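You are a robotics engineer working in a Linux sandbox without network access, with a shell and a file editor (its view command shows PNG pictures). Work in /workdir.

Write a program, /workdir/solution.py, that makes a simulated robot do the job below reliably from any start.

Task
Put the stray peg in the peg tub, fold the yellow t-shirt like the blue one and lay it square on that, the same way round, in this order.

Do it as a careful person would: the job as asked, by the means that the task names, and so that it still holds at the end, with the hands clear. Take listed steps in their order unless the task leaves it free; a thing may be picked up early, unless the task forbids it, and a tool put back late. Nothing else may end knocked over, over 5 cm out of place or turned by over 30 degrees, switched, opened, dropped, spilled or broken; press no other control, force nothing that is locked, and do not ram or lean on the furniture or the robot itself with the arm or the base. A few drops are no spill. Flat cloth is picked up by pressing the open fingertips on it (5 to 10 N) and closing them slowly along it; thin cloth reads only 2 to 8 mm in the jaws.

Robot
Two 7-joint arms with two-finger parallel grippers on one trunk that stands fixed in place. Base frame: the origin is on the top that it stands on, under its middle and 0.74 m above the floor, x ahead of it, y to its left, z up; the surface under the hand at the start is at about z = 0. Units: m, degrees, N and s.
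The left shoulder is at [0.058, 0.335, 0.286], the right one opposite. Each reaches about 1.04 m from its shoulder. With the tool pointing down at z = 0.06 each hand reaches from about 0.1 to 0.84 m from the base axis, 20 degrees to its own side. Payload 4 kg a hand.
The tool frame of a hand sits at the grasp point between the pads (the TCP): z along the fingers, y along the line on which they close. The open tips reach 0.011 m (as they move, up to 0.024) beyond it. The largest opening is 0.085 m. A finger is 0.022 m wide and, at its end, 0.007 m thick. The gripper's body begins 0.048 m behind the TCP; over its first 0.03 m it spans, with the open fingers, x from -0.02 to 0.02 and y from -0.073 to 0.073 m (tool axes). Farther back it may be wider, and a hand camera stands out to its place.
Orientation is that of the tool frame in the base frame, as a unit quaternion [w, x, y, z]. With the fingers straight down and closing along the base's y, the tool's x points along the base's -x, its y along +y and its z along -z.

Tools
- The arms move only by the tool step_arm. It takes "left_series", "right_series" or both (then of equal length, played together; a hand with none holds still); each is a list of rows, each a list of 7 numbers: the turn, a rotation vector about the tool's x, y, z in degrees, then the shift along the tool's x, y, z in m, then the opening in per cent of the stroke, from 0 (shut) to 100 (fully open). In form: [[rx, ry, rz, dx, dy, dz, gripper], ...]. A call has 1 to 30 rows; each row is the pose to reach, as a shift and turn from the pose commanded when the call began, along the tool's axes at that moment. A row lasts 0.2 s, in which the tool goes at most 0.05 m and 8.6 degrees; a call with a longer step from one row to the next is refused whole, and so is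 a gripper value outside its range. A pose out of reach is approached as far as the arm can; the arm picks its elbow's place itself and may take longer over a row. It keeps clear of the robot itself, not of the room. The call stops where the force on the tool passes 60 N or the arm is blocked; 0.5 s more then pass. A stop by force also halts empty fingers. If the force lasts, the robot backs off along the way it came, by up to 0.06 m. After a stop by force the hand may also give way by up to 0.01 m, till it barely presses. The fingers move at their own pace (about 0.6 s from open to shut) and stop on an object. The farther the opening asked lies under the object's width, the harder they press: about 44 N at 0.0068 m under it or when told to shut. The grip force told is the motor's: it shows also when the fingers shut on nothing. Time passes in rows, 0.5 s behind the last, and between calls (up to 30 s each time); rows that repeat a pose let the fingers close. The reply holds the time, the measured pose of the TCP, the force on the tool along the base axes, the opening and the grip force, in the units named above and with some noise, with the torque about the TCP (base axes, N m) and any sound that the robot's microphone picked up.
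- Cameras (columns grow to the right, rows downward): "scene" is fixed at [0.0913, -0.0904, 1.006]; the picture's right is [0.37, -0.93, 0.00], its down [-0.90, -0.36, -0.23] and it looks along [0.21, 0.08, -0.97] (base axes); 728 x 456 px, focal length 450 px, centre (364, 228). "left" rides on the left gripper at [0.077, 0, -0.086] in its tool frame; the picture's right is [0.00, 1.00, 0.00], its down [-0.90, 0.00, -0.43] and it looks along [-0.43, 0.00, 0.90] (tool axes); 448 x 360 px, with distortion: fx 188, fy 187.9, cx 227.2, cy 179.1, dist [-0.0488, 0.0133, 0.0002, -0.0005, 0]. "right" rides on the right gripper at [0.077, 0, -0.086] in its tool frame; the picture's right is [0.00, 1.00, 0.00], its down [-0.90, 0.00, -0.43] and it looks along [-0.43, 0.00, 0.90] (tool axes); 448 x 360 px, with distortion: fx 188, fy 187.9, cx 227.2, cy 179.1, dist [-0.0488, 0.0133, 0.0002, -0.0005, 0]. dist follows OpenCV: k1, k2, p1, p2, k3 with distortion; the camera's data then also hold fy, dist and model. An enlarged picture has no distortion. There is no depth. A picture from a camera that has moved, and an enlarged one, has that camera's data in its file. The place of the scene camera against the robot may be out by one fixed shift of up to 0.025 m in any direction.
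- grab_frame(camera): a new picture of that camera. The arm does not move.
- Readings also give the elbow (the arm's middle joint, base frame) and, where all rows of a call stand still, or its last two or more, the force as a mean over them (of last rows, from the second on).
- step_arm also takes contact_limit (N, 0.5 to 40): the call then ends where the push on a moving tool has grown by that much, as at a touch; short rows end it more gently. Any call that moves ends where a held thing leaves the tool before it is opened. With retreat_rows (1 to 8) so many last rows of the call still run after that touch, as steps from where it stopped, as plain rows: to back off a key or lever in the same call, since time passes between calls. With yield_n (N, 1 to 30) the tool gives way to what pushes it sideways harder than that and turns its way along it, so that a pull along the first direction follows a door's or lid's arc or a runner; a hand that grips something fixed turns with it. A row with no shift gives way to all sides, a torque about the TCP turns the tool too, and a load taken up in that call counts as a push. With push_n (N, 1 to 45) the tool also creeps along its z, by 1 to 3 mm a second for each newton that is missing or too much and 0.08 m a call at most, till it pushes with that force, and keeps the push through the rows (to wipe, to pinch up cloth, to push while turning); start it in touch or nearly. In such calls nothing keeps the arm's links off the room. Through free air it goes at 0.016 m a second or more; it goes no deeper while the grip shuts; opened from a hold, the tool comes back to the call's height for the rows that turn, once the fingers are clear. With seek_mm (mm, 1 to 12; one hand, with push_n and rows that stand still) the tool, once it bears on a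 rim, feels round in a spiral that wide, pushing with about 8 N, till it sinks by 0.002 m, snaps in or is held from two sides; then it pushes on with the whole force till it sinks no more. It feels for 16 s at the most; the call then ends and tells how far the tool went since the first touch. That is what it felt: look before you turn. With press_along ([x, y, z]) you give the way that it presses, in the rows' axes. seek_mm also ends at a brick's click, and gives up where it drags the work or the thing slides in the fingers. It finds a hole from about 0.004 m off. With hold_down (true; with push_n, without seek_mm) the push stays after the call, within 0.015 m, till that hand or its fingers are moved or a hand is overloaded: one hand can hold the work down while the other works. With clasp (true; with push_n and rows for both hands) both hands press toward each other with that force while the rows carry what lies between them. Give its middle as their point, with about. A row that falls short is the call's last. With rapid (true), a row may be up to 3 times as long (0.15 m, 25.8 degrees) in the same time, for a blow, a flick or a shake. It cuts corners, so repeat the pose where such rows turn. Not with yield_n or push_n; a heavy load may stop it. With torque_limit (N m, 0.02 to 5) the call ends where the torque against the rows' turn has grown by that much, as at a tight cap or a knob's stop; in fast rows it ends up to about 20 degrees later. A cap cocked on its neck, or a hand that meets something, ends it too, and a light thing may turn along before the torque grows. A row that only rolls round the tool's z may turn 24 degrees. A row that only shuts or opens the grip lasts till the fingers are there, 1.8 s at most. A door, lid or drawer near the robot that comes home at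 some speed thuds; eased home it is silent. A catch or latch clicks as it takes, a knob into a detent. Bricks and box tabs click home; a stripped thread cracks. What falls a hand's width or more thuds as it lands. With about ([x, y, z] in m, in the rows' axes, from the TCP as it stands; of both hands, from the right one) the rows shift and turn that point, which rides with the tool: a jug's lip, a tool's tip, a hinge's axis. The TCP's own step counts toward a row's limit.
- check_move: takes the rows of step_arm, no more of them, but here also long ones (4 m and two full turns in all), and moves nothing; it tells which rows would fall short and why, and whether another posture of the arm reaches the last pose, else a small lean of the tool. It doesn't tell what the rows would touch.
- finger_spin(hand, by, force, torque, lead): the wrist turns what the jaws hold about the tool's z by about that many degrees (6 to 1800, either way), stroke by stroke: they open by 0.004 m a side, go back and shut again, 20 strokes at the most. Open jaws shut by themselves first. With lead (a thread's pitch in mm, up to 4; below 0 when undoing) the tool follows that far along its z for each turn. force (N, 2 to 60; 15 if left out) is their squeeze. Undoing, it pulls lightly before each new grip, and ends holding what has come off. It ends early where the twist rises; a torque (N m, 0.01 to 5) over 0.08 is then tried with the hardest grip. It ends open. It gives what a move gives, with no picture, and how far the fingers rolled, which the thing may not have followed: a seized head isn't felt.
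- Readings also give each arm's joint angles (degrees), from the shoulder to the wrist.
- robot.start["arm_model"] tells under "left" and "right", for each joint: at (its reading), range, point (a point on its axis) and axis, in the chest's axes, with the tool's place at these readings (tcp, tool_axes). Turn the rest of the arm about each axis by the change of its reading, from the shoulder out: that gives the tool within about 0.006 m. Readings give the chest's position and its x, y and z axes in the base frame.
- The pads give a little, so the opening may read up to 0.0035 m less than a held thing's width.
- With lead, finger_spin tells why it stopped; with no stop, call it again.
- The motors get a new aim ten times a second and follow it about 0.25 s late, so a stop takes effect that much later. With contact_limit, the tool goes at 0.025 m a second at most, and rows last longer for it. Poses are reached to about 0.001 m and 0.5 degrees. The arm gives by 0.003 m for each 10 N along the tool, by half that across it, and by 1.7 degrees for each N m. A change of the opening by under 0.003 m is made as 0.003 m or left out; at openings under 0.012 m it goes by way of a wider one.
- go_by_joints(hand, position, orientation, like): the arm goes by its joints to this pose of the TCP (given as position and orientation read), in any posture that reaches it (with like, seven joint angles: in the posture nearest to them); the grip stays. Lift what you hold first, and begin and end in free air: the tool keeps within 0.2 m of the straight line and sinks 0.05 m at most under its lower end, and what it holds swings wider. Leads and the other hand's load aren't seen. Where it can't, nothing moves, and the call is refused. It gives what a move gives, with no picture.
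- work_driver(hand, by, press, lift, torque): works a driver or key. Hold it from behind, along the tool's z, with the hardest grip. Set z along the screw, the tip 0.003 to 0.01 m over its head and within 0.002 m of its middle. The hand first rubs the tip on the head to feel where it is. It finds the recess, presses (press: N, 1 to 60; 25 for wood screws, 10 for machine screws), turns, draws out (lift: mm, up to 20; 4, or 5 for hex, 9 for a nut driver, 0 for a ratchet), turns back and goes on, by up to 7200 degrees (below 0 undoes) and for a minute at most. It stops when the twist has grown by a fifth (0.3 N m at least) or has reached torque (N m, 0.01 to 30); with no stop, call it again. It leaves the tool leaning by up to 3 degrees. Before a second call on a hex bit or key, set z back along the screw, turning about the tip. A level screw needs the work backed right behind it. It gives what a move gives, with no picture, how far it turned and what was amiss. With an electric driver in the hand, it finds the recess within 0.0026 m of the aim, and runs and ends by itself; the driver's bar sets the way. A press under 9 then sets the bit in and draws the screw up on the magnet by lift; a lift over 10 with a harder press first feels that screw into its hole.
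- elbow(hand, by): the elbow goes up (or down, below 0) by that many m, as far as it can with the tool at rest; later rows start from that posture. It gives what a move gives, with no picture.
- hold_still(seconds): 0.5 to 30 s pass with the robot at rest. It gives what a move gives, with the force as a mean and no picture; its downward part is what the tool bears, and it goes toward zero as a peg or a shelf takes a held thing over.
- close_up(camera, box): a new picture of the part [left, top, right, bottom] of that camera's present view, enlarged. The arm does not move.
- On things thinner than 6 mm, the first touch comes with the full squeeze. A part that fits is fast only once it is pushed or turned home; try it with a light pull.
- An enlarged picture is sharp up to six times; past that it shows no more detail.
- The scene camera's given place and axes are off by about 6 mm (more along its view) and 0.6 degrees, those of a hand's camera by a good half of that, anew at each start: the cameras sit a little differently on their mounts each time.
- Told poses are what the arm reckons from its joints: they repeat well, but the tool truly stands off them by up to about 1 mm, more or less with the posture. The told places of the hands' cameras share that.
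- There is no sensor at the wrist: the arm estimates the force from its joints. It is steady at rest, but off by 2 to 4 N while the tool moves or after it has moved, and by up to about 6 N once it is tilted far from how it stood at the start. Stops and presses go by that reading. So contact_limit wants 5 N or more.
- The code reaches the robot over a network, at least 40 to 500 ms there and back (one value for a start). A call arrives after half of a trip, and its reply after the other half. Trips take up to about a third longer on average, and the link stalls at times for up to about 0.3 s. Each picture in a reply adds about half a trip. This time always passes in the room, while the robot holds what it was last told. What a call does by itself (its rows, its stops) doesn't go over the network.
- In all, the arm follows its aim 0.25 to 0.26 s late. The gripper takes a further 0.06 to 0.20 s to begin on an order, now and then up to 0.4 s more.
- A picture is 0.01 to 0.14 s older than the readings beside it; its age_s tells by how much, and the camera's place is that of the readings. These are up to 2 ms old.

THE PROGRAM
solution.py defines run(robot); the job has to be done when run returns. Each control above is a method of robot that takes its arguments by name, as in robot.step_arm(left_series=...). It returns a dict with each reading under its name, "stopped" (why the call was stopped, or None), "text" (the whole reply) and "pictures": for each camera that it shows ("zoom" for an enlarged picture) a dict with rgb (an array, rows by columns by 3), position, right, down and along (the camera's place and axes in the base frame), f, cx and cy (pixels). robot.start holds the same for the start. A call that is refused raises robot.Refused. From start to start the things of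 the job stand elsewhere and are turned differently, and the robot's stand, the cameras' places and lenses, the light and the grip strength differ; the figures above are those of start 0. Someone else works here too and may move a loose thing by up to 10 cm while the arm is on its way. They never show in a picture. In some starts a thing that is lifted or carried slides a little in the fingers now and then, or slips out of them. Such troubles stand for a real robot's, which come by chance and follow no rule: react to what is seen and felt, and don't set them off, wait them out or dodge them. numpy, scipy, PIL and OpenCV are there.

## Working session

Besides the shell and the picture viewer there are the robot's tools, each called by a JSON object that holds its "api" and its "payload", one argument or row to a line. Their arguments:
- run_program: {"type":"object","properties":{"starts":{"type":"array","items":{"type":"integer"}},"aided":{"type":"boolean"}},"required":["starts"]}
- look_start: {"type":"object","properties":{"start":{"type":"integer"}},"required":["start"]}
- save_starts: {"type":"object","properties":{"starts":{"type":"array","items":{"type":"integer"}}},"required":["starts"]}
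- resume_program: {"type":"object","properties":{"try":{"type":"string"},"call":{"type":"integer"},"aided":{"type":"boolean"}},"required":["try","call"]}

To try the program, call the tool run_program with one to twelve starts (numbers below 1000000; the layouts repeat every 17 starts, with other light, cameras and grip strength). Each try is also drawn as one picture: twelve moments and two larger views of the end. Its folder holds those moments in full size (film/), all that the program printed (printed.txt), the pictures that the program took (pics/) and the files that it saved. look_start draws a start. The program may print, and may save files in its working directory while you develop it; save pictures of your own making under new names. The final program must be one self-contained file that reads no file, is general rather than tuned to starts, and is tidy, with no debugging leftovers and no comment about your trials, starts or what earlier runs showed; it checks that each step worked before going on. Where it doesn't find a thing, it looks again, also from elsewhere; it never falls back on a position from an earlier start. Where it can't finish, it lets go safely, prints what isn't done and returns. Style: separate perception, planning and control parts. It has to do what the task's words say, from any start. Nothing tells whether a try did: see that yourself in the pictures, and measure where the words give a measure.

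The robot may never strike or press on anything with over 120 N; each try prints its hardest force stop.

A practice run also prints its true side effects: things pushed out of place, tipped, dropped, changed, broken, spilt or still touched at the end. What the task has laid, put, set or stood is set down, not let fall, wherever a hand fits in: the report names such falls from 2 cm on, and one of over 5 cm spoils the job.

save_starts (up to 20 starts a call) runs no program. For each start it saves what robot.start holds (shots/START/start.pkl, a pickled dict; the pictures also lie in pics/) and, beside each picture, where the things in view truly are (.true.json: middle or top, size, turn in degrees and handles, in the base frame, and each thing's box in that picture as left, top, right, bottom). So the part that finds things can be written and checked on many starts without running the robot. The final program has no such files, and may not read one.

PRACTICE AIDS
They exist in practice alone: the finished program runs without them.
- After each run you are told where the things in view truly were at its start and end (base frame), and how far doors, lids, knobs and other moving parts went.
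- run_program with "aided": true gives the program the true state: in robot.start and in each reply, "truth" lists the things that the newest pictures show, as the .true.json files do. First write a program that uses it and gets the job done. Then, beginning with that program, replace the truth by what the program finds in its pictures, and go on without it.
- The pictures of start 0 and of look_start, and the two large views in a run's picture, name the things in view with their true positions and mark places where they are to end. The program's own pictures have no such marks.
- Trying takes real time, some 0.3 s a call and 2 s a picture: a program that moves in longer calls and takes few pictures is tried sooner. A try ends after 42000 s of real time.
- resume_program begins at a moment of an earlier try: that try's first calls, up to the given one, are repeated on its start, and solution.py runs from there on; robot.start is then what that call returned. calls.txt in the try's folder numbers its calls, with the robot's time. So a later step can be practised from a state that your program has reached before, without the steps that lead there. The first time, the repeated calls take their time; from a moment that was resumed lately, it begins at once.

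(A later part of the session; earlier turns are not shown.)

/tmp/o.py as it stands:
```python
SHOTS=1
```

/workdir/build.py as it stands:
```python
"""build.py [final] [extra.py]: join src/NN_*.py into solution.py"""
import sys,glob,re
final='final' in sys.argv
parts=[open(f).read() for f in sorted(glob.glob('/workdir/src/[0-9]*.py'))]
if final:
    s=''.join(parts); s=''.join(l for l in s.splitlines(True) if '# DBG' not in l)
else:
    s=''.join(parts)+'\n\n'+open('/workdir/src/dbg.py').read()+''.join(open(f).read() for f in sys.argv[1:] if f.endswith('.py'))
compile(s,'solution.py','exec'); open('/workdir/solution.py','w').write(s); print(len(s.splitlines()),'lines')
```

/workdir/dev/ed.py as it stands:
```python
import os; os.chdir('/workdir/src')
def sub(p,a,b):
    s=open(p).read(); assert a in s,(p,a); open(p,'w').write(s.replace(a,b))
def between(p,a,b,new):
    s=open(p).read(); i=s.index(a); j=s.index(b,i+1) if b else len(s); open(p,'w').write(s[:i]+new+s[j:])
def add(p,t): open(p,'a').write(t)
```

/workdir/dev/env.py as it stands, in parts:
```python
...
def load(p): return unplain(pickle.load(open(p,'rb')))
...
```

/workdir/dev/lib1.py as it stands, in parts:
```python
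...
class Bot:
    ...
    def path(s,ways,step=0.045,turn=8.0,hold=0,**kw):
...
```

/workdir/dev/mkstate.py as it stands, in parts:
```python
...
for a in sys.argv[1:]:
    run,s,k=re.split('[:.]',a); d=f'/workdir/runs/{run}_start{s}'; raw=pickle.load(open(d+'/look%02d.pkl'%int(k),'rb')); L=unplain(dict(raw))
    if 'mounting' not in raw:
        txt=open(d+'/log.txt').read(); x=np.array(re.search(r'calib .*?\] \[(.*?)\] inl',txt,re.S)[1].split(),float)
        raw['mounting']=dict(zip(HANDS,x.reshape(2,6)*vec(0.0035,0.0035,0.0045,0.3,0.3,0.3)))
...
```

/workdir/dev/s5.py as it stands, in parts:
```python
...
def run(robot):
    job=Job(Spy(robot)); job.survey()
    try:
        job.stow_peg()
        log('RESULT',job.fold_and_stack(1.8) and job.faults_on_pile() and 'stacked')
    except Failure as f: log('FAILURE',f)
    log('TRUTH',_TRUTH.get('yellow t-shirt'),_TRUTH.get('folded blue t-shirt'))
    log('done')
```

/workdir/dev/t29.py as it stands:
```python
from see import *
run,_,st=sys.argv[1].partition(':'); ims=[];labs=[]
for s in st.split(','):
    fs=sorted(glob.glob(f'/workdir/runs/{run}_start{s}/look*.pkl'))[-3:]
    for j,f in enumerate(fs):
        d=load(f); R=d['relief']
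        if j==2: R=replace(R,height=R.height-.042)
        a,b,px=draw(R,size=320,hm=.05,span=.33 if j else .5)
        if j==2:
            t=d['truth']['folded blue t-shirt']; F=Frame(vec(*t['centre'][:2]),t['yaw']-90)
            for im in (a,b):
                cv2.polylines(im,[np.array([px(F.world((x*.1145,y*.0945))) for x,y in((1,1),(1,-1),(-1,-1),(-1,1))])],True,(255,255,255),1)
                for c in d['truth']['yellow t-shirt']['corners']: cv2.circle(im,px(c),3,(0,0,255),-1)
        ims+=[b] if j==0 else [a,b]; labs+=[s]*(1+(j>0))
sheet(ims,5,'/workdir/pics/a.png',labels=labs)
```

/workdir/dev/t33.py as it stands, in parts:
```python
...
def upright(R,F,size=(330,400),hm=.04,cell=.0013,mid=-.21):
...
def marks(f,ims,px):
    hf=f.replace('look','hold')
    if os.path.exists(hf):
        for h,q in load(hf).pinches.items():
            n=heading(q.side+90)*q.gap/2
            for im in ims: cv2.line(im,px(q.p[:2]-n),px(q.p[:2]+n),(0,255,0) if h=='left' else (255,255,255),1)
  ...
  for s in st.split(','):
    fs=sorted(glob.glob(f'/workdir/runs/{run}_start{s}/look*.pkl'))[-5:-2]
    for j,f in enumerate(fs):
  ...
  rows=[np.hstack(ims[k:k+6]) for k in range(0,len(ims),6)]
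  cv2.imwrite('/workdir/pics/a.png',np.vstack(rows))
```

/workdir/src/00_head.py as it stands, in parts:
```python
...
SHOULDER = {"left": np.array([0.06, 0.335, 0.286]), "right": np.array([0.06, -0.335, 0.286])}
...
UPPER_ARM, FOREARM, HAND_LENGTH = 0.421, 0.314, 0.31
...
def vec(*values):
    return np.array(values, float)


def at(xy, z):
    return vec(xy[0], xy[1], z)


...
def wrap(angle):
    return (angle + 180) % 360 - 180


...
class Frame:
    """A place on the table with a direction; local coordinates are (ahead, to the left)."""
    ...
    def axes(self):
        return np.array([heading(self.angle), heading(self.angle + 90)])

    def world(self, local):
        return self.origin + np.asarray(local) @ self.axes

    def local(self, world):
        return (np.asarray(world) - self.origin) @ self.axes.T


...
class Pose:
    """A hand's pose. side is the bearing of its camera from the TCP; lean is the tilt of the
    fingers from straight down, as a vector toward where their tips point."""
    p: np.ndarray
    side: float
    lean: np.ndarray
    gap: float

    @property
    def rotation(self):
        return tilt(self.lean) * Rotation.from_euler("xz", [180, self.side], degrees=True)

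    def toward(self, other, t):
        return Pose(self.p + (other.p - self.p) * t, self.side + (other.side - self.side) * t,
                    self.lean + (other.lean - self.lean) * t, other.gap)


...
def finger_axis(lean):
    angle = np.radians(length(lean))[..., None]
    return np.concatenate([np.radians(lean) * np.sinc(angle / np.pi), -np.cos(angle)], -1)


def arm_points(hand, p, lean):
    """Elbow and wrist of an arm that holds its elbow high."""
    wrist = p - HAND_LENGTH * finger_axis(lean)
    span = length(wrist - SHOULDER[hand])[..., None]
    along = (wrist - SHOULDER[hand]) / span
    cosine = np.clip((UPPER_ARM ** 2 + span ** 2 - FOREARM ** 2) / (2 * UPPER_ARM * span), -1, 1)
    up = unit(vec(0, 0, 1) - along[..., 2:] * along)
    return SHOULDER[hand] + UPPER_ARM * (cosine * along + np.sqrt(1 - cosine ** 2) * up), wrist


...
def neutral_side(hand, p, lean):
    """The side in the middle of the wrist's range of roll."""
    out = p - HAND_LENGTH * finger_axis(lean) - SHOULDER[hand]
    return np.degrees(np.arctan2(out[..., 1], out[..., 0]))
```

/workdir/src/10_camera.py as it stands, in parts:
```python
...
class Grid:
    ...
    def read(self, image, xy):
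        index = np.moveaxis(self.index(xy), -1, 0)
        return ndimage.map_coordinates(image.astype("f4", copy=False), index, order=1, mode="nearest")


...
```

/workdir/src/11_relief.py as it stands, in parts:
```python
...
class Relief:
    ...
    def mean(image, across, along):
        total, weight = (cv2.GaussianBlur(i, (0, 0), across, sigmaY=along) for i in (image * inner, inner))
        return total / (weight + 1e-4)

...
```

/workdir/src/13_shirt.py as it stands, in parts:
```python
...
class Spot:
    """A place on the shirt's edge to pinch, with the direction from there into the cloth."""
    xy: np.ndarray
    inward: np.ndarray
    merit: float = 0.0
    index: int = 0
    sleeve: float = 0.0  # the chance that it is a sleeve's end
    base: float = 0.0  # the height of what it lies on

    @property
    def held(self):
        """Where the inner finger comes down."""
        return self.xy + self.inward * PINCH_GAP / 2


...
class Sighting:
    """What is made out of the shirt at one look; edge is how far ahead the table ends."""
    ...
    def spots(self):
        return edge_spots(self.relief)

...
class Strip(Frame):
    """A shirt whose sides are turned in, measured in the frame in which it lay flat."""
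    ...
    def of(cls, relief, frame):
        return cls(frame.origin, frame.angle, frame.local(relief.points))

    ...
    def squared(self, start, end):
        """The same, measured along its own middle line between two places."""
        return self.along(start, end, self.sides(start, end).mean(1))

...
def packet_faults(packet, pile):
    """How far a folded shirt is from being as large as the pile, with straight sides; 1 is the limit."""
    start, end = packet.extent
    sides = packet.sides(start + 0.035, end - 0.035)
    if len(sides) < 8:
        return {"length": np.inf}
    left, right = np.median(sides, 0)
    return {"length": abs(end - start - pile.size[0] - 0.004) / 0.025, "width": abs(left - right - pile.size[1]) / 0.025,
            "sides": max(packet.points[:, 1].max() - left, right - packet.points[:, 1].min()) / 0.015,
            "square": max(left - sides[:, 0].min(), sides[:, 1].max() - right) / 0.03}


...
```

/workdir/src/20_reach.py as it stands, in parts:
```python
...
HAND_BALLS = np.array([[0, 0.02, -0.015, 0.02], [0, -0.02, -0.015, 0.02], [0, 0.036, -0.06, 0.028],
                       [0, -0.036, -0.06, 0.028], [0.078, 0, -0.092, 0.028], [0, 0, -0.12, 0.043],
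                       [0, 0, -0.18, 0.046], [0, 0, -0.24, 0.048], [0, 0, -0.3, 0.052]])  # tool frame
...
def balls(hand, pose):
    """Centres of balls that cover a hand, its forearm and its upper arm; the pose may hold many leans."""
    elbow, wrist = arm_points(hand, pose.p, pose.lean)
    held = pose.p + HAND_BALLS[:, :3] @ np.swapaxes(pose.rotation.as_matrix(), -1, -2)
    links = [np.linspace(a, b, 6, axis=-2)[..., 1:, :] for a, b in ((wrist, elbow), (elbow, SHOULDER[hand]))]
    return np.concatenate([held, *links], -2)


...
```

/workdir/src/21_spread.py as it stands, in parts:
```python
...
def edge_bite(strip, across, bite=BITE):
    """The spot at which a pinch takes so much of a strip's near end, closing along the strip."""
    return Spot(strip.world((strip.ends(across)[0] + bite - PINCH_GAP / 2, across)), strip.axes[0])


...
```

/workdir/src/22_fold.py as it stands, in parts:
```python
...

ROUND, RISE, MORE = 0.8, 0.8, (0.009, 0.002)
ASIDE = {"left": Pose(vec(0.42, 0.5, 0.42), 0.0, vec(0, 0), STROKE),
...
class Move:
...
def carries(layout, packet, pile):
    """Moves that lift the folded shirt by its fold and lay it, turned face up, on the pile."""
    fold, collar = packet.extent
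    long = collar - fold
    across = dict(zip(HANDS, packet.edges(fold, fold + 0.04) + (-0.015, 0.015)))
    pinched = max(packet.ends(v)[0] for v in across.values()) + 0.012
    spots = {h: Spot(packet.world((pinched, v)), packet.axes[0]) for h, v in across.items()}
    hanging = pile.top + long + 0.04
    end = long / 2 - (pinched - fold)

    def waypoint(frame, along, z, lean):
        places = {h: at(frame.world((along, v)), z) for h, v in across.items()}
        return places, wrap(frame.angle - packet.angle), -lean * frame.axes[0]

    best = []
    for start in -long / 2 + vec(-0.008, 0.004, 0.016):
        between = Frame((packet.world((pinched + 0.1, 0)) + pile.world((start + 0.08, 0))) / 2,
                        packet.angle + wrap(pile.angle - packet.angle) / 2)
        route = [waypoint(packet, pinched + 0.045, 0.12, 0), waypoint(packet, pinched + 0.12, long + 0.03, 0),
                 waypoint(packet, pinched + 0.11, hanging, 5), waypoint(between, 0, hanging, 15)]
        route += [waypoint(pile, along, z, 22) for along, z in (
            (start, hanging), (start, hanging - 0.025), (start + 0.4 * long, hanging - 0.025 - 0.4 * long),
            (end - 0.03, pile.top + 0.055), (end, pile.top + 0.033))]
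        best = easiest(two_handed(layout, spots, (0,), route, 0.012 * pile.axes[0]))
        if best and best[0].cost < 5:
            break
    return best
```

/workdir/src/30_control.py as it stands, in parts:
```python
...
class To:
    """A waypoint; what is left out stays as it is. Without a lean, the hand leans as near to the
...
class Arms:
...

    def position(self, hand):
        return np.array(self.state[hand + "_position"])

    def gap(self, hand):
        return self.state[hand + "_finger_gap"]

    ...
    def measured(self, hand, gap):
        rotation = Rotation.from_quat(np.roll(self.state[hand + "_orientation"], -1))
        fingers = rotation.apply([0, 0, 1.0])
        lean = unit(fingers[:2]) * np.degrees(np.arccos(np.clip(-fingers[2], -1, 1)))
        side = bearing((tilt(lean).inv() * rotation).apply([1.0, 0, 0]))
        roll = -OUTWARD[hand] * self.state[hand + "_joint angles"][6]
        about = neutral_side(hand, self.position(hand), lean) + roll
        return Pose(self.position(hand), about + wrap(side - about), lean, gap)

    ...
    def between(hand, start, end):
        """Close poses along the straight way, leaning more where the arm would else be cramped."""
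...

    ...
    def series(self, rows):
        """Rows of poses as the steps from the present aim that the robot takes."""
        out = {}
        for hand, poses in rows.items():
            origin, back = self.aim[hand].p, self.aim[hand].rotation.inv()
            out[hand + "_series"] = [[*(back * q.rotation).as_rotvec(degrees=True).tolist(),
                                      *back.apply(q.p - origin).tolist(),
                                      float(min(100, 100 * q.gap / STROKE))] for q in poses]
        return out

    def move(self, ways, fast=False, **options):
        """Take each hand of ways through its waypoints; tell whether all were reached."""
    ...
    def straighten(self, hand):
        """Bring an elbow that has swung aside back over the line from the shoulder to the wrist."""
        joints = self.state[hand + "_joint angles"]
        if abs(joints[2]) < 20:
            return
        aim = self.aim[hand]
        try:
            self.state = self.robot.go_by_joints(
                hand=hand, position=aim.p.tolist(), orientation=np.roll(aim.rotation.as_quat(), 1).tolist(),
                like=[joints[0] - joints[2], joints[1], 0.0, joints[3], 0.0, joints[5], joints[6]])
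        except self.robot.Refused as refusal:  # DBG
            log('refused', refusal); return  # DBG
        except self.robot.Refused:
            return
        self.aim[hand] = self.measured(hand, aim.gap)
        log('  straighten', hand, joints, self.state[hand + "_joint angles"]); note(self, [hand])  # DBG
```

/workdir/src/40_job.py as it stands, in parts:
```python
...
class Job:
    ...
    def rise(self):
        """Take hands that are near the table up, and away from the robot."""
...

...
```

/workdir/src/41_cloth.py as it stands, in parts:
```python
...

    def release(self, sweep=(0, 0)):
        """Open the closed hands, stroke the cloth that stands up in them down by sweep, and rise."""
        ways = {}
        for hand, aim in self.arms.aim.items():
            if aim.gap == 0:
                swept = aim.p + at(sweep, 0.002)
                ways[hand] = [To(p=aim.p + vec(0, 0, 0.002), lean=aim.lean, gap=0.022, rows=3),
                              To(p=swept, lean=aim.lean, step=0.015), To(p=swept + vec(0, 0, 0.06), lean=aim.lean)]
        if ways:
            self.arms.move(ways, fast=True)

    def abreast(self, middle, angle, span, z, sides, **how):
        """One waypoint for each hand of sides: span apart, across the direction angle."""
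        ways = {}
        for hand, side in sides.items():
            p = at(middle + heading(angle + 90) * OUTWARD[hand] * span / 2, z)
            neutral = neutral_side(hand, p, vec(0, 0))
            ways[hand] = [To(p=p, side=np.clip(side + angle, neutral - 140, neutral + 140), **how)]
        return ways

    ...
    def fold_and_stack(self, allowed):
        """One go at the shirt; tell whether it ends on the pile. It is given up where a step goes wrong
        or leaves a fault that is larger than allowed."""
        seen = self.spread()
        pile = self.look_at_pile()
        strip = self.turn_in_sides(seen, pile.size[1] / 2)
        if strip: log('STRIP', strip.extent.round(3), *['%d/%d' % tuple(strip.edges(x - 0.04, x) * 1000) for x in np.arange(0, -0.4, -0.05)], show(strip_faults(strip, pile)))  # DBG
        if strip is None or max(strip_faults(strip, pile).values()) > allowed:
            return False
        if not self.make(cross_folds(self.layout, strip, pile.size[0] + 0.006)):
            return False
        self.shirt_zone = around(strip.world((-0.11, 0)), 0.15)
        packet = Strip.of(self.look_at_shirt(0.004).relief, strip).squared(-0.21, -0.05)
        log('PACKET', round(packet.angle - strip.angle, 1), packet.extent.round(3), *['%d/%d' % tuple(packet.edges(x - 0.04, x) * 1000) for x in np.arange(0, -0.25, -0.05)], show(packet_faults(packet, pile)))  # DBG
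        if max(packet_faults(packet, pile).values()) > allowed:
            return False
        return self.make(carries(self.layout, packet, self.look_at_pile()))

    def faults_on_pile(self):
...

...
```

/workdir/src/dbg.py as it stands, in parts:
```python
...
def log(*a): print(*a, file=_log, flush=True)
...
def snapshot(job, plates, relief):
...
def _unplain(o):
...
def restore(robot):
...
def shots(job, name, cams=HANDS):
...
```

```bash
cd /workdir/dev; cat > sum.sh <<'EOF'
#!/bin/bash
for d in /workdir/runs/$1_*; do echo "== $(basename $d)"; grep -E 'HELD|MISSED|>>|check|FAIL|RESULT|HALF|STRIP|PACKET|FINAL|PLAN|Trace|Error' $d/log.txt | sed -E 's/PLAN ([a-z]+) .* (-?[0-9]+) ([0-9.]+)$/\1(\2,\3)/; s/HELD span ([0-9.]+).*/\1/' | cut -c1-170 | tr '\n' ' '; echo; done
EOF
chmod +x sum.sh; grep -E 'PLAN|HALF|STRIP|PACKET|FINAL|RESULT|MISS|>>' ../runs/039*/log.txt; cat > t36.py <<'EOF'
"""t36.py RUN:start ... : flat, half, strip, packet, final"""
from t33 import *
VERB[0]=False
rows=[]
for a_ in sys.argv[1:]:
  run,_,st=a_.partition(':')
  for s in st.split(','):
    D=f'/workdir/runs/{run}_start{s}'; txt=open(D+'/log.txt').read(); import re
    seq=re.findall(r'LOOK (\d+)|(HALF)',txt); ks=[int(seq[i-1][0]) for i,x in enumerate(seq) if x[1]]
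    for k in ks[-int(os.environ.get('N',1)):]:
      A=[];B=[]
      for j in range(5):
        f=D+'/look%02d.pkl'%(k-1+j); w=[370,290,200,210,240][j]
        ok=os.path.exists(f) and (j<2 or ['STRIP','PACKET','FINAL'][j-2] in txt.split('LOOK %d '%(k-1+j))[1].split('LOOK')[0])
        if not ok: A.append(np.zeros((370,w,3),'u1')); B.append(A[-1]); continue
        d=load(f); R=d['relief']
        if j==0: F=Sighting(R,d['layout'].edge).fit
        if j==4:
            t=d['truth'].get('folded blue t-shirt'); P=d['layout'].pile; F=Frame(vec(*t['centre'][:2]),t['yaw']-90) if t else P; R=replace(R,height=R.height-.042)
        a,b,px=upright(R,F,size=(w,370),mid=[-.21,-.21,-.21,-.12,0][j],hm=.04 if j<3 else .06,cell=.0013 if j<4 else .0011); marks(f,(a,b),px)
        if j==4:
            for im in (a,b): cv2.polylines(im,[np.array([px(F.world((x*.1145,y*.0945))) for x,y in((1,1),(1,-1),(-1,-1),(-1,1))])],True,(255,255,255),1)
        A.append(a); B.append(b)
      cv2.putText(A[0],f'{run}:{s}.{k-1}',(4,16),0,.55,(255,255,255),1)
      rows.append(np.hstack(A+B[int(os.environ.get('H',2)):4]))
im=np.vstack(rows); sc=min(1,1750/im.shape[1],1500/im.shape[0])
cv2.imwrite('/workdir/pics/a.png',cv2.resize(im,None,fx=sc,fy=sc,interpolation=cv2.INTER_AREA))
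EOF
python3 t36.py 039:67; python3 - <<'EOF'
import cv2,glob,numpy as np
a=cv2.imread('/workdir/pics/a.png'); fs=sorted(glob.glob('/workdir/runs/039_*/shot*.png'))
w=a.shape[1]//4; ims=[cv2.resize(cv2.imread(f),(w,int(w*.8))) for f in fs]; ims+=[ims[0]*0]*(-len(ims)%4)
b=np.vstack([np.hstack(ims[k:k+4]) for k in range(0,len(ims),4)]); cv2.imwrite('/workdir/pics/a.png',np.vstack([a[:,:b.shape[1]],b]))
EOF
```

```text
PLAN move {'left': ([0.414, 0.345], -30, [-6.0, 6.0]), 'right': ([0.138, 0.231], -20, [-12.0, 6.0])} [] 0 0.85
HALF wider -2 shift -2.0 -1.9 [ 0.09  -0.151]
PLAN move {'left': ([0.184, -0.066], 8, [-1.0, -0.0]), 'right': ([0.498, -0.1], 8, [0.0, 0.0])} [] 0 0.07
    >> ['left hand out of reach, approached as far as the arm can: row 1 (row 1: the arm would meet the other arm; short by 0.024 m and 0.0 degrees)'] [[47.3, 18.6, -17.2, 119.3, 0.0, 45.4, -71.9], [58.0, 49.2, 21.0, 57.8, -16.2, 75.3, -31.9]]
STRIP [-0.426  0.007] 91/-92 92/-95 94/-93 96/-94 94/-95 94/-96 95/-95 96/-92 wid=0.0 sid=0.2 hem=0.0
PLAN move {'left': ([0.13, 0.158], 69, [0.0, 18.0]), 'right': ([0.159, 0.003], -81, [-12.0, 6.0])} [] 0 2.42
PACKET -1.3 [-0.242 -0.004] 87/-95 93/-94 97/-96 97/-97 98/-98 len=0.3 wid=0.1 sid=0.2 squ=0.3
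PLAN move {'left': ([0.332, 0.189], 98, [0.0, 12.0]), 'right': ([0.354, 0.024], -82, [-6.0, 24.0])} [] 0 3.04
FINAL [-0.122  0.133] 100/-93 102/-98 93/-104 85/-107 76/-101 len=0.7 wid=0.0 sid=0.7 squ=0.2 edg=0.8 tur=0.5 col=0.0 smo=0.6
RESULT stacked
```

View /workdir/pics/a.png

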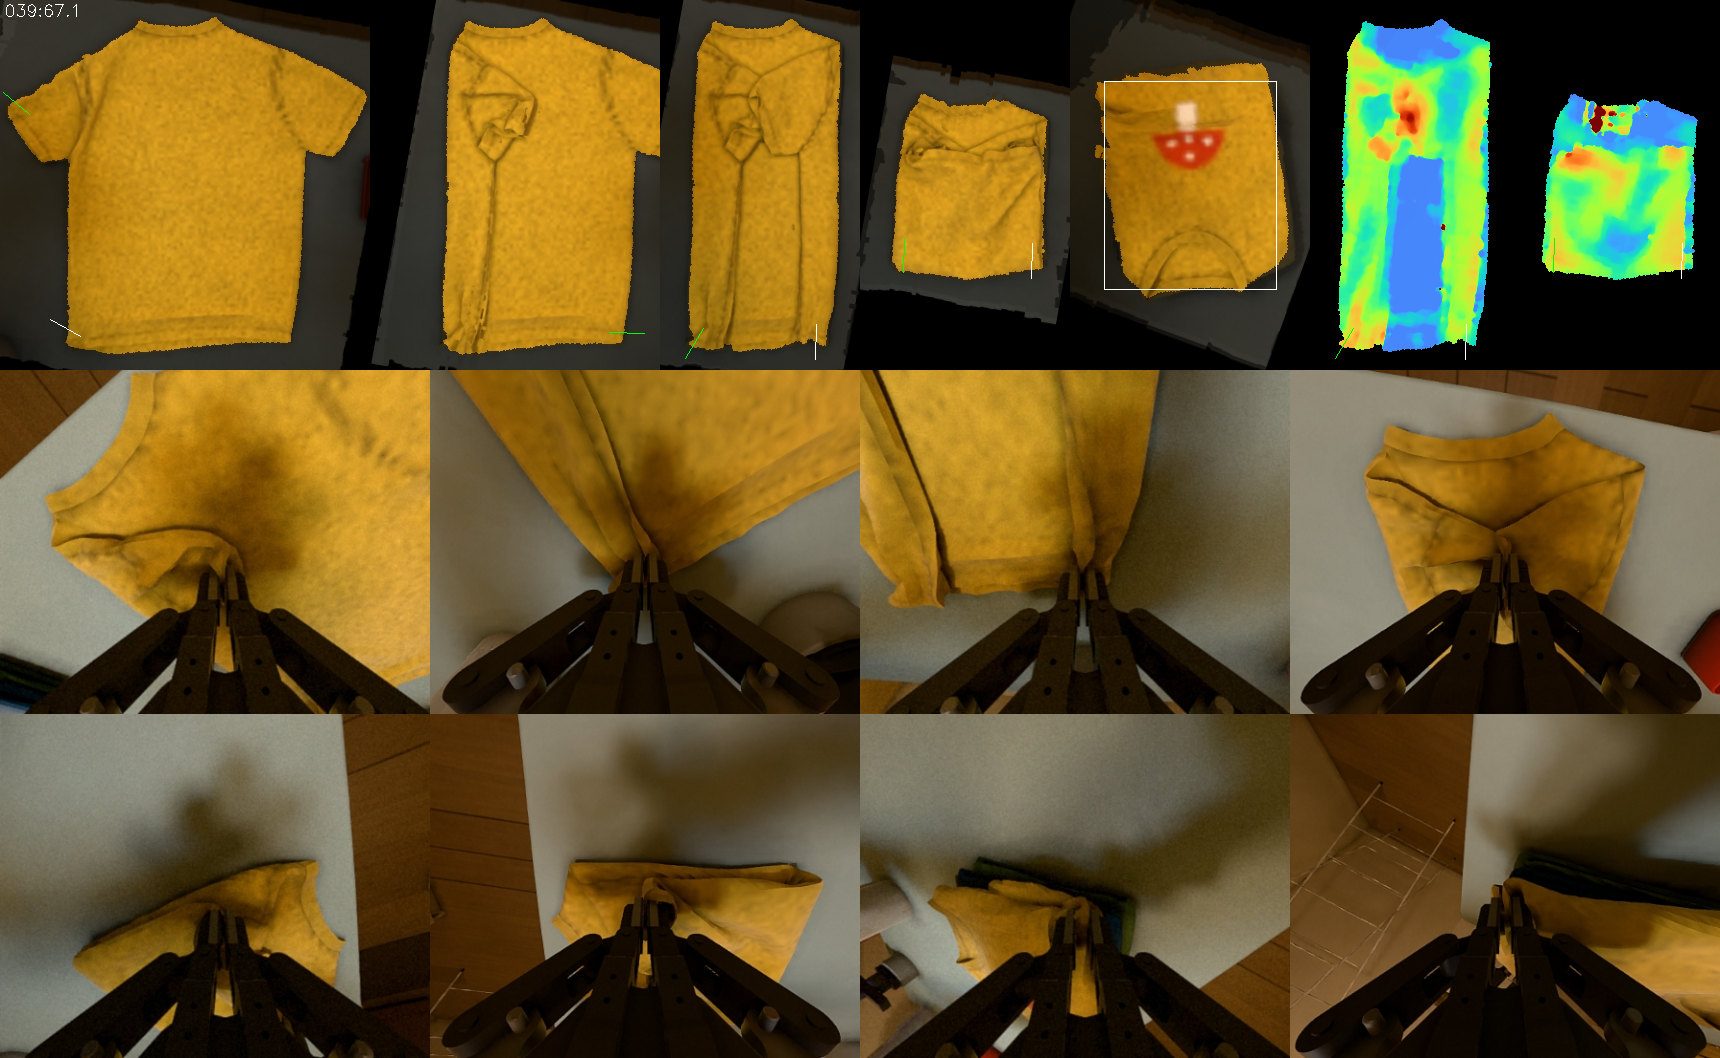

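```bash
cd /workdir/dev && grep -E 'PACKET|FINAL|PILE' ../runs/029*/log.txt ../runs/039*/log.txt | sed -E 's/..\/runs\///; s/log.txt//; s/Box\(origin=array//; s/size=array//; s/([0-9]\.[0-9]{3})[0-9]+/\1/g' | cut -c1-170; tail -32 ../runs/039*/log.txt | cut -c1-220; python3 t29.py 039:67
```

```text
029_start59/:PILE ([0.400, 0.361]), angle=np.float64(-5.572), ([0.229 , 0.190]), top=np.float64(0.041))
029_start59/:PACKET 2.1 [-0.257 -0.021] 66/-70 106/-107 106/-105 102/-103 94/-101 len=0.1 wid=0.7 sid=0.3 squ=0.4
029_start59/:PILE ([0.400, 0.361]), angle=np.float64(-5.710), ([0.229, 0.190]), top=np.float64(0.040))
029_start59/:FINAL [-0.125  0.112] 86/-93 101/-102 99/-109 97/-112 96/-103 len=0.1 wid=0.5 sid=0.4 squ=0.4 edg=0.6 tur=0.1 col=0.5 smo=0.7
029_start60/:PILE ([0.313  , 0.525]), angle=np.float64(-15.751), ([0.229, 0.188]), top=np.float64(0.038))
029_start60/:PACKET -2.6 [-0.258 -0.023] 60/-81 77/-86 116/-108 111/-106 101/-107 len=0.1 wid=0.9 sid=0.8 squ=1.0
029_start60/:PILE ([0.313, 0.525]), angle=np.float64(-16.557), ([0.228, 0.189]), top=np.float64(0.038))
029_start60/:FINAL [-0.13   0.119] 107/-101 111/-103 106/-105 85/-108 55/-106 len=0.8 wid=0.4 sid=0.8 squ=1.0 edg=1.3 tur=1.0 col=0.8 smo=0.6
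029_start61/:PILE ([0.319 , 0.414]), angle=np.float64(-5.440), ([0.228, 0.190]), top=np.float64(0.042))
029_start61/:PACKET -1.1 [-0.252 -0.035] 49/-53 100/-101 105/-102 95/-97 88/-95 len=0.7 wid=0.3 sid=0.4 squ=0.5
029_start61/:PILE ([0.318, 0.415]), angle=np.float64(-5.079), ([0.229, 0.190]), top=np.float64(0.041))
029_start61/:FINAL [-0.137  0.091] 46/-82 120/-90 124/-98 121/-100 88/-62 len=0.2 wid=0.8 sid=0.5 squ=1.7 edg=1.3 tur=0.0 col=0.8 smo=0.8
029_start63/:PILE ([0.438, 0.263]), angle=np.float64(18.004), ([0.228, 0.188]), top=np.float64(0.042))
029_start63/:PACKET -1.6 [-0.256 -0.03 ] 62/-42 99/-99 99/-102 99/-97 99/-101 len=0.3 wid=0.3 sid=0.3 squ=0.1
029_start63/:PILE ([0.438, 0.263]), angle=np.float64(18.004), ([0.228, 0.188]), top=np.float64(0.042))
029_start63/:FINAL [-0.099  0.109] 110/-92 113/-91 101/-98 98/-103 8/-76 len=0.6 wid=0.2 sid=0.6 squ=0.6 edg=0.7 tur=0.8 col=0.2 smo=0.9
029_start65/:PILE ([0.302, 0.536]), angle=np.float64(-27.349), ([0.227, 0.181]), top=np.float64(0.040))
029_start65/:PACKET -0.9 [-0.26  -0.025] 64/-54 87/-89 90/-88 93/-94 96/-92 len=0.1 wid=0.1 sid=0.4 squ=0.2
029_start65/:PILE ([0.301 , 0.536]), angle=np.float64(-25.083), ([0.231, 0.178]), top=np.float64(0.040))
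029_start65/:FINAL [-0.125  0.115] 93/-78 111/-99 134/-105 116/-101 90/-86 len=0.3 wid=1.1 sid=1.7 squ=0.6 edg=1.6 tur=0.2 col=0.5 smo=0.6
029_start66/:PILE ([0.378, 0.254]), angle=np.float64(35.797), ([0.224, 0.187]), top=np.float64(0.040))
029_start66/:PACKET -4.9 [-0.247 -0.03 ] 60/-56 87/-94 98/-93 94/-92 93/-92 len=0.5 wid=0.1 sid=0.6 squ=0.2
029_start66/:PILE ([0.378, 0.254]), angle=np.float64(35.797), ([0.224, 0.188]), top=np.float64(0.039))
029_start66/:FINAL [-0.141  0.094] 95/-90 101/-110 111/-118 106/-115 51/-97 len=0.3 wid=0.9 sid=0.7 squ=1.4 edg=1.7 tur=0.9 col=0.5 smo=0.6
029_start67/:PILE ([0.393, 0.489]), angle=np.float64(21.801), ([0.227, 0.189]), top=np.float64(0.038))
029_start67/:PACKET -0.9 [-0.288 -0.038] 38/29 93/-92 94/-94 97/-103 100/-94 len=0.8 wid=0.0 sid=0.8 squ=0.1
029_start67/:PILE ([0.394, 0.488]), angle=np.float64(20.984), ([0.225, 0.189]), top=np.float64(0.039))
029_start67/:FINAL [-0.122  0.135] 93/-79 91/-93 84/-95 84/-101 79/-100 len=0.9 wid=0.4 sid=0.2 squ=0.3 edg=0.9 tur=0.6 col=0.2 smo=0.6
039_start67/:PILE ([0.393 , 0.489]), angle=np.float64(21.801), ([0.227, 0.189]), top=np.float64(0.037))
039_start67/:PACKET -1.3 [-0.242 -0.004] 87/-95 93/-94 97/-96 97/-97 98/-98 len=0.3 wid=0.1 sid=0.2 squ=0.3
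039_start67/:PILE ([0.393 , 0.489]), angle=np.float64(21.399), ([0.227, 0.189]), top=np.float64(0.038))
039_start67/:FINAL [-0.122  0.133] 100/-93 102/-98 93/-104 85/-107 76/-101 len=0.7 wid=0.0 sid=0.7 squ=0.2 edg=0.8 tur=0.5 col=0.0 smo=0.6
  in turn [0.011, -0.003, 0.03]
  [217.9 322s] | r [ 0.321 -0.088  0.523] s0 l[4. 6.] d[1. 1. 3.] g85.1 F[-1.5, -0.8, 0.7] e-0.31
  [220.8 324s] | l [0.358 0.212 0.48 ] s0 l[0. 0.] d[-2.  0.  0.] g85.1 F[0.2, -0.9, 0.3] e0.33
  straighten right [61.5, 3.8, 23.3, 63.2, -3.9, 106.5, -39.9] [40.7, 3.9, -0.2, 63.4, -2.0, 105.9, -41.8]
  [223.0 325s] | r [ 0.32  -0.089  0.52 ] s-0 l[4. 6.] d[0. 0. 0.] g85.1 F[-1.1, -0.2, 1.2] e-0.32
LOOK 3 area 0.077 open 0.55 floor [ 0.0004  0.001  -0.004 ]
STRIP [-0.426  0.007] 91/-92 92/-95 94/-93 96/-94 94/-95 94/-96 95/-95 96/-92 wid=0.0 sid=0.2 hem=0.0
PLAN move {'left': ([0.13, 0.158], 69, [0.0, 18.0]), 'right': ([0.159, 0.003], -81, [-12.0, 6.0])} [] 0 2.42
  [233.4 338s] | l [0.13 0.14 0.08] s69 l[ 0. 18.] d[-0.  0. -0.] g45.2 F[-1.6, -0.7, -2.0] e0.15 | r [ 0.172 -0.004  0.082] s-81 l[-12.   6.] d[-0. -1.  0.] g45.2 F[0.1, -2.4, 0.3] e-0.16
  [235.9 359s] | l [0.15  0.152 0.03 ] s69 l[ 0. 18.] d[-1.  1.  4.] g3.2 F[-4.2, 1.6, 10.8] e0.10 | r [0.18  0.007 0.029] s-81 l[-12.   6.] d[-2.  1.  4.] g3.2 F[-4.8, -1.0, 11.8] e-0.12
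  [240.0 407s] | l [0.461 0.196 0.055] s69 l[0. 0.] d[-0.  0.  0.] g3.2 F[-0.7, -0.6, -0.8] e0.25 | r [0.476 0.051 0.056] s-81 l[0. 0.] d[0. 1. 1.] g2.9 F[-1.6, 1.0, 0.1] e-0.08
  [242.8 436s] | l [0.478 0.199 0.118] s69 l[0. 0.] d[-0.  0.  1.] g22.0 F[-0.3, -0.2, -1.7] e0.26 | r [0.493 0.054 0.117] s-81 l[0. 0.] d[-0.  1.  0.] g22.0 F[-2.0, 0.2, 0.6] e-0.09
  [243.9 440s] | l [0.478 0.199 0.171] s69 l[0. 0.] d[-1.  0.  1.] g22.0 F[2.2, 1.3, -0.9] e0.27 | r [0.493 0.054 0.171] s-81 l[0. 0.] d[-1.  1.  1.] g22.0 F[-0.5, -1.3, -0.6] e-0.10
  [247.1 442s] | l [0.398 0.27  0.48 ] s0 l[0. 0.] d[-2.  0. -0.] g85.1 F[-1.1, -0.3, -1.9] e0.35 | r [ 0.4   -0.031  0.46 ] s0 l[2. 0.] d[-1.  0.  0.] g85.1 F[-2.0, -0.2, -1.5] e-0.24
  straighten left [-15.5, 7.2, -30.7, 68.0, 3.8, 105.6, -14.0] [7.1, 6.0, -3.5, 68.3, 0.5, 105.7, -10.4]
  [249.5 444s] | l [0.4   0.269 0.48 ] s-0 l[-0.  0.] d[0. 0. 0.] g85.1 F[-0.4, -1.7, -2.2] e0.33
LOOK 4 area 0.042 open 0.3 floor [ 0.0004  0.001  -0.004 ]
PACKET -1.3 [-0.242 -0.004] 87/-95 93/-94 97/-96 97/-97 98/-98 len=0.3 wid=0.1 sid=0.2 squ=0.3
  [253.1 449s] | l [0.38 0.45 0.48] s0 l[0. 0.] d[-0.  0. -0.] g85.1 F[0.9, 0.7, -0.5] e0.34 | r [0.319 0.15  0.42 ] s0 l[6. 0.] d[-1.  0. -0.] g85.1 F[-1.5, -0.3, 0.9] e-0.13
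PILE Box(origin=array([0.3936821 , 0.48923256]), angle=np.float64(21.399812698364258), size=array([0.22700578, 0.18941017]), top=np.float64(0.03832477141127842))
PLAN move {'left': ([0.332, 0.189], 98, [0.0, 12.0]), 'right': ([0.354, 0.024], -82, [-6.0, 24.0])} [] 0 3.04
  [261.0 457s] | l [0.333 0.176 0.083] s98 l[ 0. 12.] d[ 1. -1.  0.] g45.2 F[0.4, -0.2, -2.3] e0.15 | r [0.36  0.001 0.078] s-82 l[-6. 24.] d[-0.  2.  1.] g45.2 F[-1.1, -0.1, -1.6] e-0.23
  [264.0 489s] | l [0.356 0.19  0.032] s98 l[ 0. 12.] d[ 1. -2.  6.] g9.7 F[-1.7, -0.9, 14.6] e0.13 | r [0.376 0.03  0.032] s-82 l[-6. 24.] d[-1.  4.  6.] g8.0 F[-5.5, -0.7, 12.0] e-0.21
  [271.6 585s] | l [0.299 0.541 0.234] s111 l[-20.  -8.] d[ 1.  0. -1.] g8.4 F[-3.8, -1.5, -0.1] e0.36 | r [0.357 0.387 0.235] s-69 l[-8. 28.] d[-2.  1.  1.] g7.6 F[-0.2, 0.5, 0.1] e-0.02
  [274.1 626s] | l [0.448 0.6   0.074] s111 l[-20.  -8.] d[-0. -0.  3.] g8.7 F[-5.6, -3.2, 8.3] e0.42 | r [0.506 0.447 0.075] s-69 l[12. 36.] d[-3.  3.  3.] g7.6 F[-3.9, 1.0, 4.7] e0.02
  [277.8 689s] | l [0.46  0.604 0.133] s111 l[-20.  -8.] d[ 1. -1.  0.] g21.7 F[1.0, -0.1, 1.0] e0.42 | r [0.518 0.449 0.134] s-69 l[12. 36.] d[-2.  0.  0.] g22.4 F[-0.9, -0.6, -1.8] e0.01
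  [279.0 696s] | l [0.46  0.604 0.17 ] s111 l[-20.  -8.] d[ 1. -1. -0.] g21.7 F[-1.5, -0.2, 0.6] e0.42 | r [0.518 0.451 0.171] s-69 l[14. 40.] d[-2.  2.  1.] g22.4 F[-1.5, -0.6, 0.4] e0.00
  [282.3 698s] | l [0.38 0.45 0.48] s0 l[0. 0.] d[-0.  0. -0.] g85.1 F[0.0, 1.0, 0.7] e0.35 | r [0.318 0.15  0.42 ] s0 l[6. 0.] d[-2.  0.  0.] g85.1 F[-1.2, 0.1, -0.1] e-0.12
LOOK 5 area 0.045 open 0.34 floor [ 0.0004  0.001  -0.004 ]
FINAL [-0.122  0.133] 100/-93 102/-98 93/-104 85/-107 76/-101 len=0.7 wid=0.0 sid=0.7 squ=0.2 edg=0.8 tur=0.5 col=0.0 smo=0.6
RESULT stacked
done
```

View /workdir/pics/a.png

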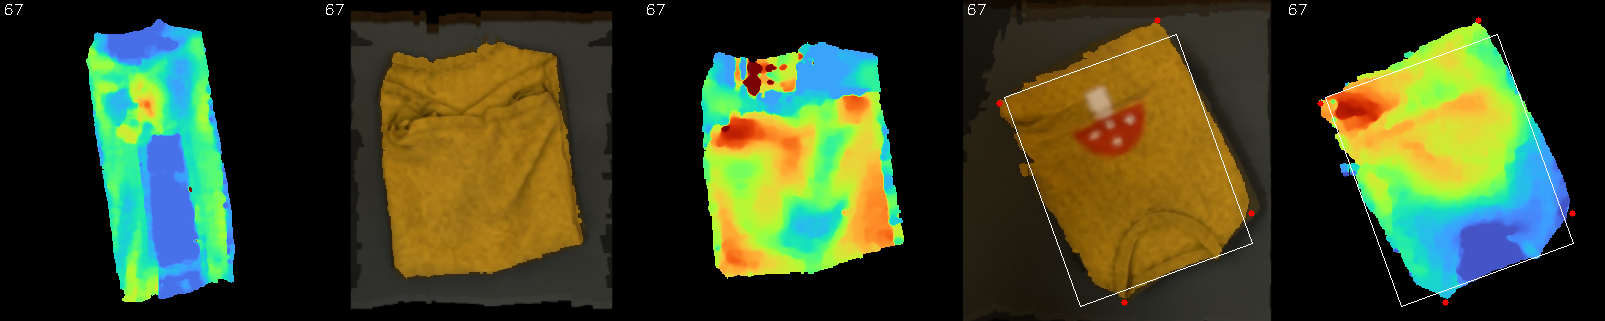

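View /workdir/runs/039_start67/film.png

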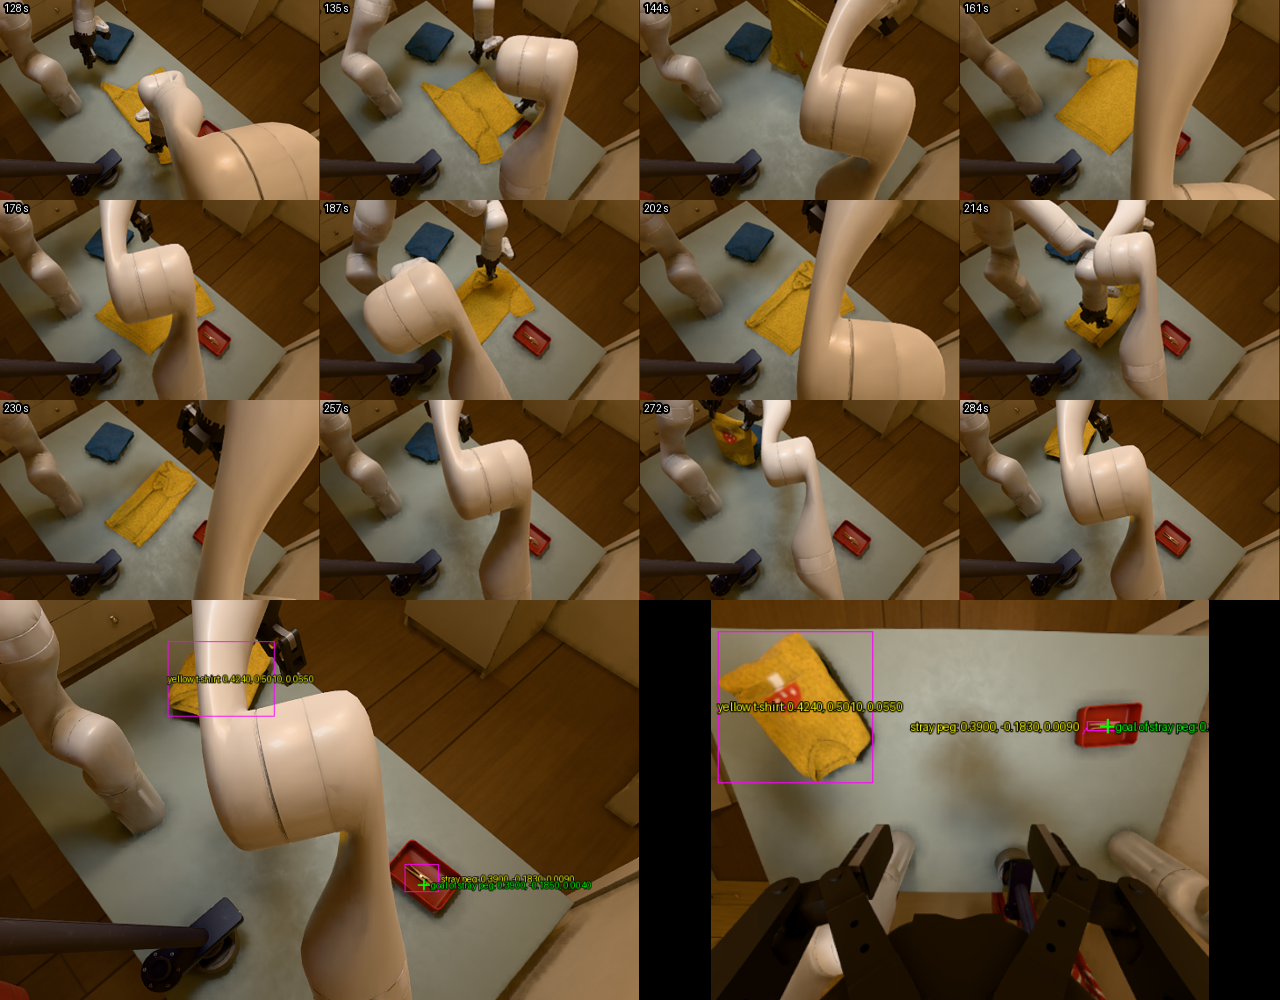

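```bash
cd /workdir/dev && cat > /tmp/p.py <<'EOF'
from ed import *
f='00_head.py'
sub(f,'''    """A hand's pose. side is the bearing of its camera from the TCP; lean is the tilt of the
    fingers from straight down, as a vector toward where their tips point."""''','''    """A hand's pose. p is the place of the fingertips with the height of the TCP; side is the bearing
    of the hand's camera; lean is the tilt of the fingers, as a vector toward where their tips point."""''')
sub(f,'''    def toward(self, other, t):''','''    @property
    def tcp(self):
        return self.p - tip_offset(self.lean)

    def toward(self, other, t):''')
sub(f,'''def arm_points(hand, p, lean):
    """Elbow and wrist of an arm that holds its elbow high."""
    wrist = p - HAND_LENGTH * finger_axis(lean)''','''def tip_offset(lean):
    return finger_axis(lean) * (0.02, 0.02, 0)


def arm_points(hand, p, lean):
    """Elbow and wrist of an arm that holds its elbow high."""
    wrist = p - tip_offset(lean) - HAND_LENGTH * finger_axis(lean)''')
sub(f,"    out = p - HAND_LENGTH * finger_axis(lean) - SHOULDER[hand]","    out = p - tip_offset(lean) - HAND_LENGTH * finger_axis(lean) - SHOULDER[hand]")
sub('20_reach.py',"held = pose.p + HAND_BALLS[:, :3]","held = pose.tcp[..., None, :] + HAND_BALLS[:, :3]")
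f='30_control.py'
sub(f,'''    def position(self, hand):
        return np.array(self.state[hand + "_position"])
''','''    def position(self, hand):
        return self.measured(hand, 0.0).p
''')
sub(f,'''        about = neutral_side(hand, self.position(hand), lean) + roll
        return Pose(self.position(hand), about + wrap(side - about), lean, gap)''','''        p = self.state[hand + "_position"] + tip_offset(lean)
        about = neutral_side(hand, p, lean) + roll
        return Pose(p, about + wrap(side - about), lean, gap)''')
sub(f,"origin, back = self.aim[hand].p,","origin, back = self.aim[hand].tcp,")
sub(f,"back.apply(q.p - origin)","back.apply(q.tcp - origin)")
sub(f,"position=aim.p.tolist()","position=aim.tcp.tolist()")
f='41_cloth.py'
between(f,"    def release(self","    def abreast",'''    def release(self, sweep=(0, 0)):
        """Open the closed hands, stroke the cloth that stands up in them down by sweep, and rise."""
        ways = {}
        for hand, aim in self.arms.aim.items():
            if aim.gap == 0:
                thickness = min(self.arms.gap(hand), 0.009)
                swept = aim.p + at(sweep, thickness)
                ways[hand] = [To(p=aim.p + vec(0, 0, 0.002), lean=aim.lean, gap=0.021, rows=3),
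                              To(p=(aim.p + swept) / 2, lean=aim.lean, gap=max(0.021, 4.5 * thickness)),
                              To(p=swept, lean=aim.lean), To(p=swept + vec(0, 0, 0.06), lean=aim.lean)]
        if ways:
            self.arms.move(ways, fast=True)

''')
sub(f,"pile.size[0] + 0.006","pile.size[0] - 0.008")
f='22_fold.py'
between(f,"    pinched = max(packet.ends","    def waypoint(",'''    spots = {h: edge_bite(packet, v, CBITE) for h, v in across.items()}
    pinched = {h: packet.local(spot.held)[0] for h, spot in spots.items()}
    held = np.mean(list(pinched.values()))
    hanging = pile.top + long + 0.04
    end = long / 2 - CEND - (held - CBITE - fold)

''')
sub(f,"frame.world((along, v))","frame.world((along, v))")
sub(f,"packet.world((pinched + 0.1, 0))","packet.world((held + 0.08, 0))")
between(f,"        route = [waypoint(packet, pinched","        route += [",'''        route = [waypoint(packet, held + 0.025, 0.12, 0), waypoint(packet, held + 0.1, long + 0.03, 0),
                 waypoint(packet, held + 0.09, hanging, 5), waypoint(between, 0, hanging, 15)]
''')
sub(f,"route, 0.012 * pile.axes[0]))","route, CSWEEP * pile.axes[0]))")
sub(f,"ROUND, RISE","CBITE, CEND, CSWEEP = 0.027, 0.008, 0.03\nROUND, RISE")
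sub('13_shirt.py',"abs(end - start - pile.size[0] - 0.004)","abs(end - start - pile.size[0])")
EOF
PYTHONPATH=. python3 /tmp/p.py; python3 mkstate.py 039:67.3 039:67.4; cat > r3.py <<'EOF'
def run(robot):
    job,s=restore(robot); seen=Sighting(s['relief'],job.layout.edge)
    import glob
    F=Sighting(_unplain(_pickle.load(open(FLAT,'rb')))['relief'],job.layout.edge); snapshot(job,[],F.relief); snapshot(job,[],seen.relief); log('HALF'); snapshot(job,[],seen.relief)
    job.spread=lambda: seen; lp=job.look_at_pile
    def first(): job.look_at_pile=lp; return job.layout.pile
    job.look_at_pile=first
    job.turn_in_sides=lambda a,b: Strip.of(seen.relief,F.fit).squared(-0.3,-0.05)
    rel=job.release
    def release(sweep=(0,0)):
        if SHOTS: shots(job,'laid')
        rel(sweep)
    job.release=release
    log('RESULT',job.fold_and_stack(3) and job.faults_on_pile() and 'stacked')
    log('done')
EOF
cd ..; echo "SHOTS=0; FLAT='/workdir/runs/039_start67/look01.pkl'" > /tmp/o.py; python3 build.py /tmp/o.py dev/r3.py
```

```text
039:67.3 try 039_start67 call 123 time 223.0
039:67.4 try 039_start67 call 139 time 249.5
2090 lines
```

```bash
cd /workdir/dev && cat > /tmp/p.py <<'EOF'
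from ed import *
f='22_fold.py'
between(f,"    def waypoint(","    best = []",'''    def waypoint(frame, along, z, lean, upright=1.0):
        """The hand that holds nearer to the collar stays lower while the shirt hangs, and behind once it lies."""
        places = {h: at(frame.world((along - (1 - upright) * (pinched[h] - held), v)), z - upright * (pinched[h] - held))
                  for h, v in across.items()}
        return places, wrap(frame.angle - packet.angle), -lean * frame.axes[0]

''')
between(f,"        route += [waypoint(pile","        best = easiest",'''        route += [waypoint(pile, along, z, 22, upright) for along, z, upright in (
            (start, hanging, 1), (start, hanging - 0.025, 1), (start + 0.4 * long, hanging - 0.025 - 0.4 * long, 0.6),
            (end - 0.03, pile.top + 0.055, 0.1), (end, pile.top + 0.035, 0))]
''')
EOF
PYTHONPATH=. python3 /tmp/p.py; cd ..; python3 build.py /tmp/o.py dev/r3.py
```

```text
2092 lines
```

{"api": "resume_program", "payload": {
  "try": "039_start67",
  "call": 123,
  "aided": true
}}

```text
start 67: the program ran to its end; ended at 283 s after 30 calls; force stops 0; side effects: none; picture: runs/040_start67/film.png
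truly, at the start (base frame, m): stray peg middle [0.293, -0.005, 0.005], turned -109.0 degrees; peg tub top [0.39, -0.185, 0.004], turned 95.0 degrees; yellow t-shirt middle [0.357, 0.214, 0.022], its own corners (two of the hem, then the upper outer ends) [[0.408, 0.227, 0.005], [0.391, 0.216, 0.002], [0.313, 0.265, 0.001], [0.452, 0.148, 0.001]], the middle of its top edge [0.316, 0.163, 0.002], 23% lying open; peg tub middle [0.39, -0.185, 0.02], turned 95.0 degrees; folded blue t-shirt middle [0.394, 0.488, 0.031], turned 110.0 degrees; folded green t-shirt middle [0.392, 0.495, 0.01], turned 108.0 degrees
truly, at the end (base frame, m): stray peg middle [0.39, -0.183, 0.009], turned -84.0 degrees; peg tub top [0.39, -0.185, 0.004], turned 95.0 degrees; yellow t-shirt middle [0.419, 0.502, 0.056], its own corners (two of the hem, then the upper outer ends) [[0.394, 0.407, 0.056], [0.319, 0.535, 0.044], [0.4, 0.497, 0.055], [0.379, 0.482, 0.046]], the middle of its top edge [0.299, 0.461, 0.043], 31% lying open; folded blue t-shirt middle [0.394, 0.488, 0.031], turned 110.0 degrees
```

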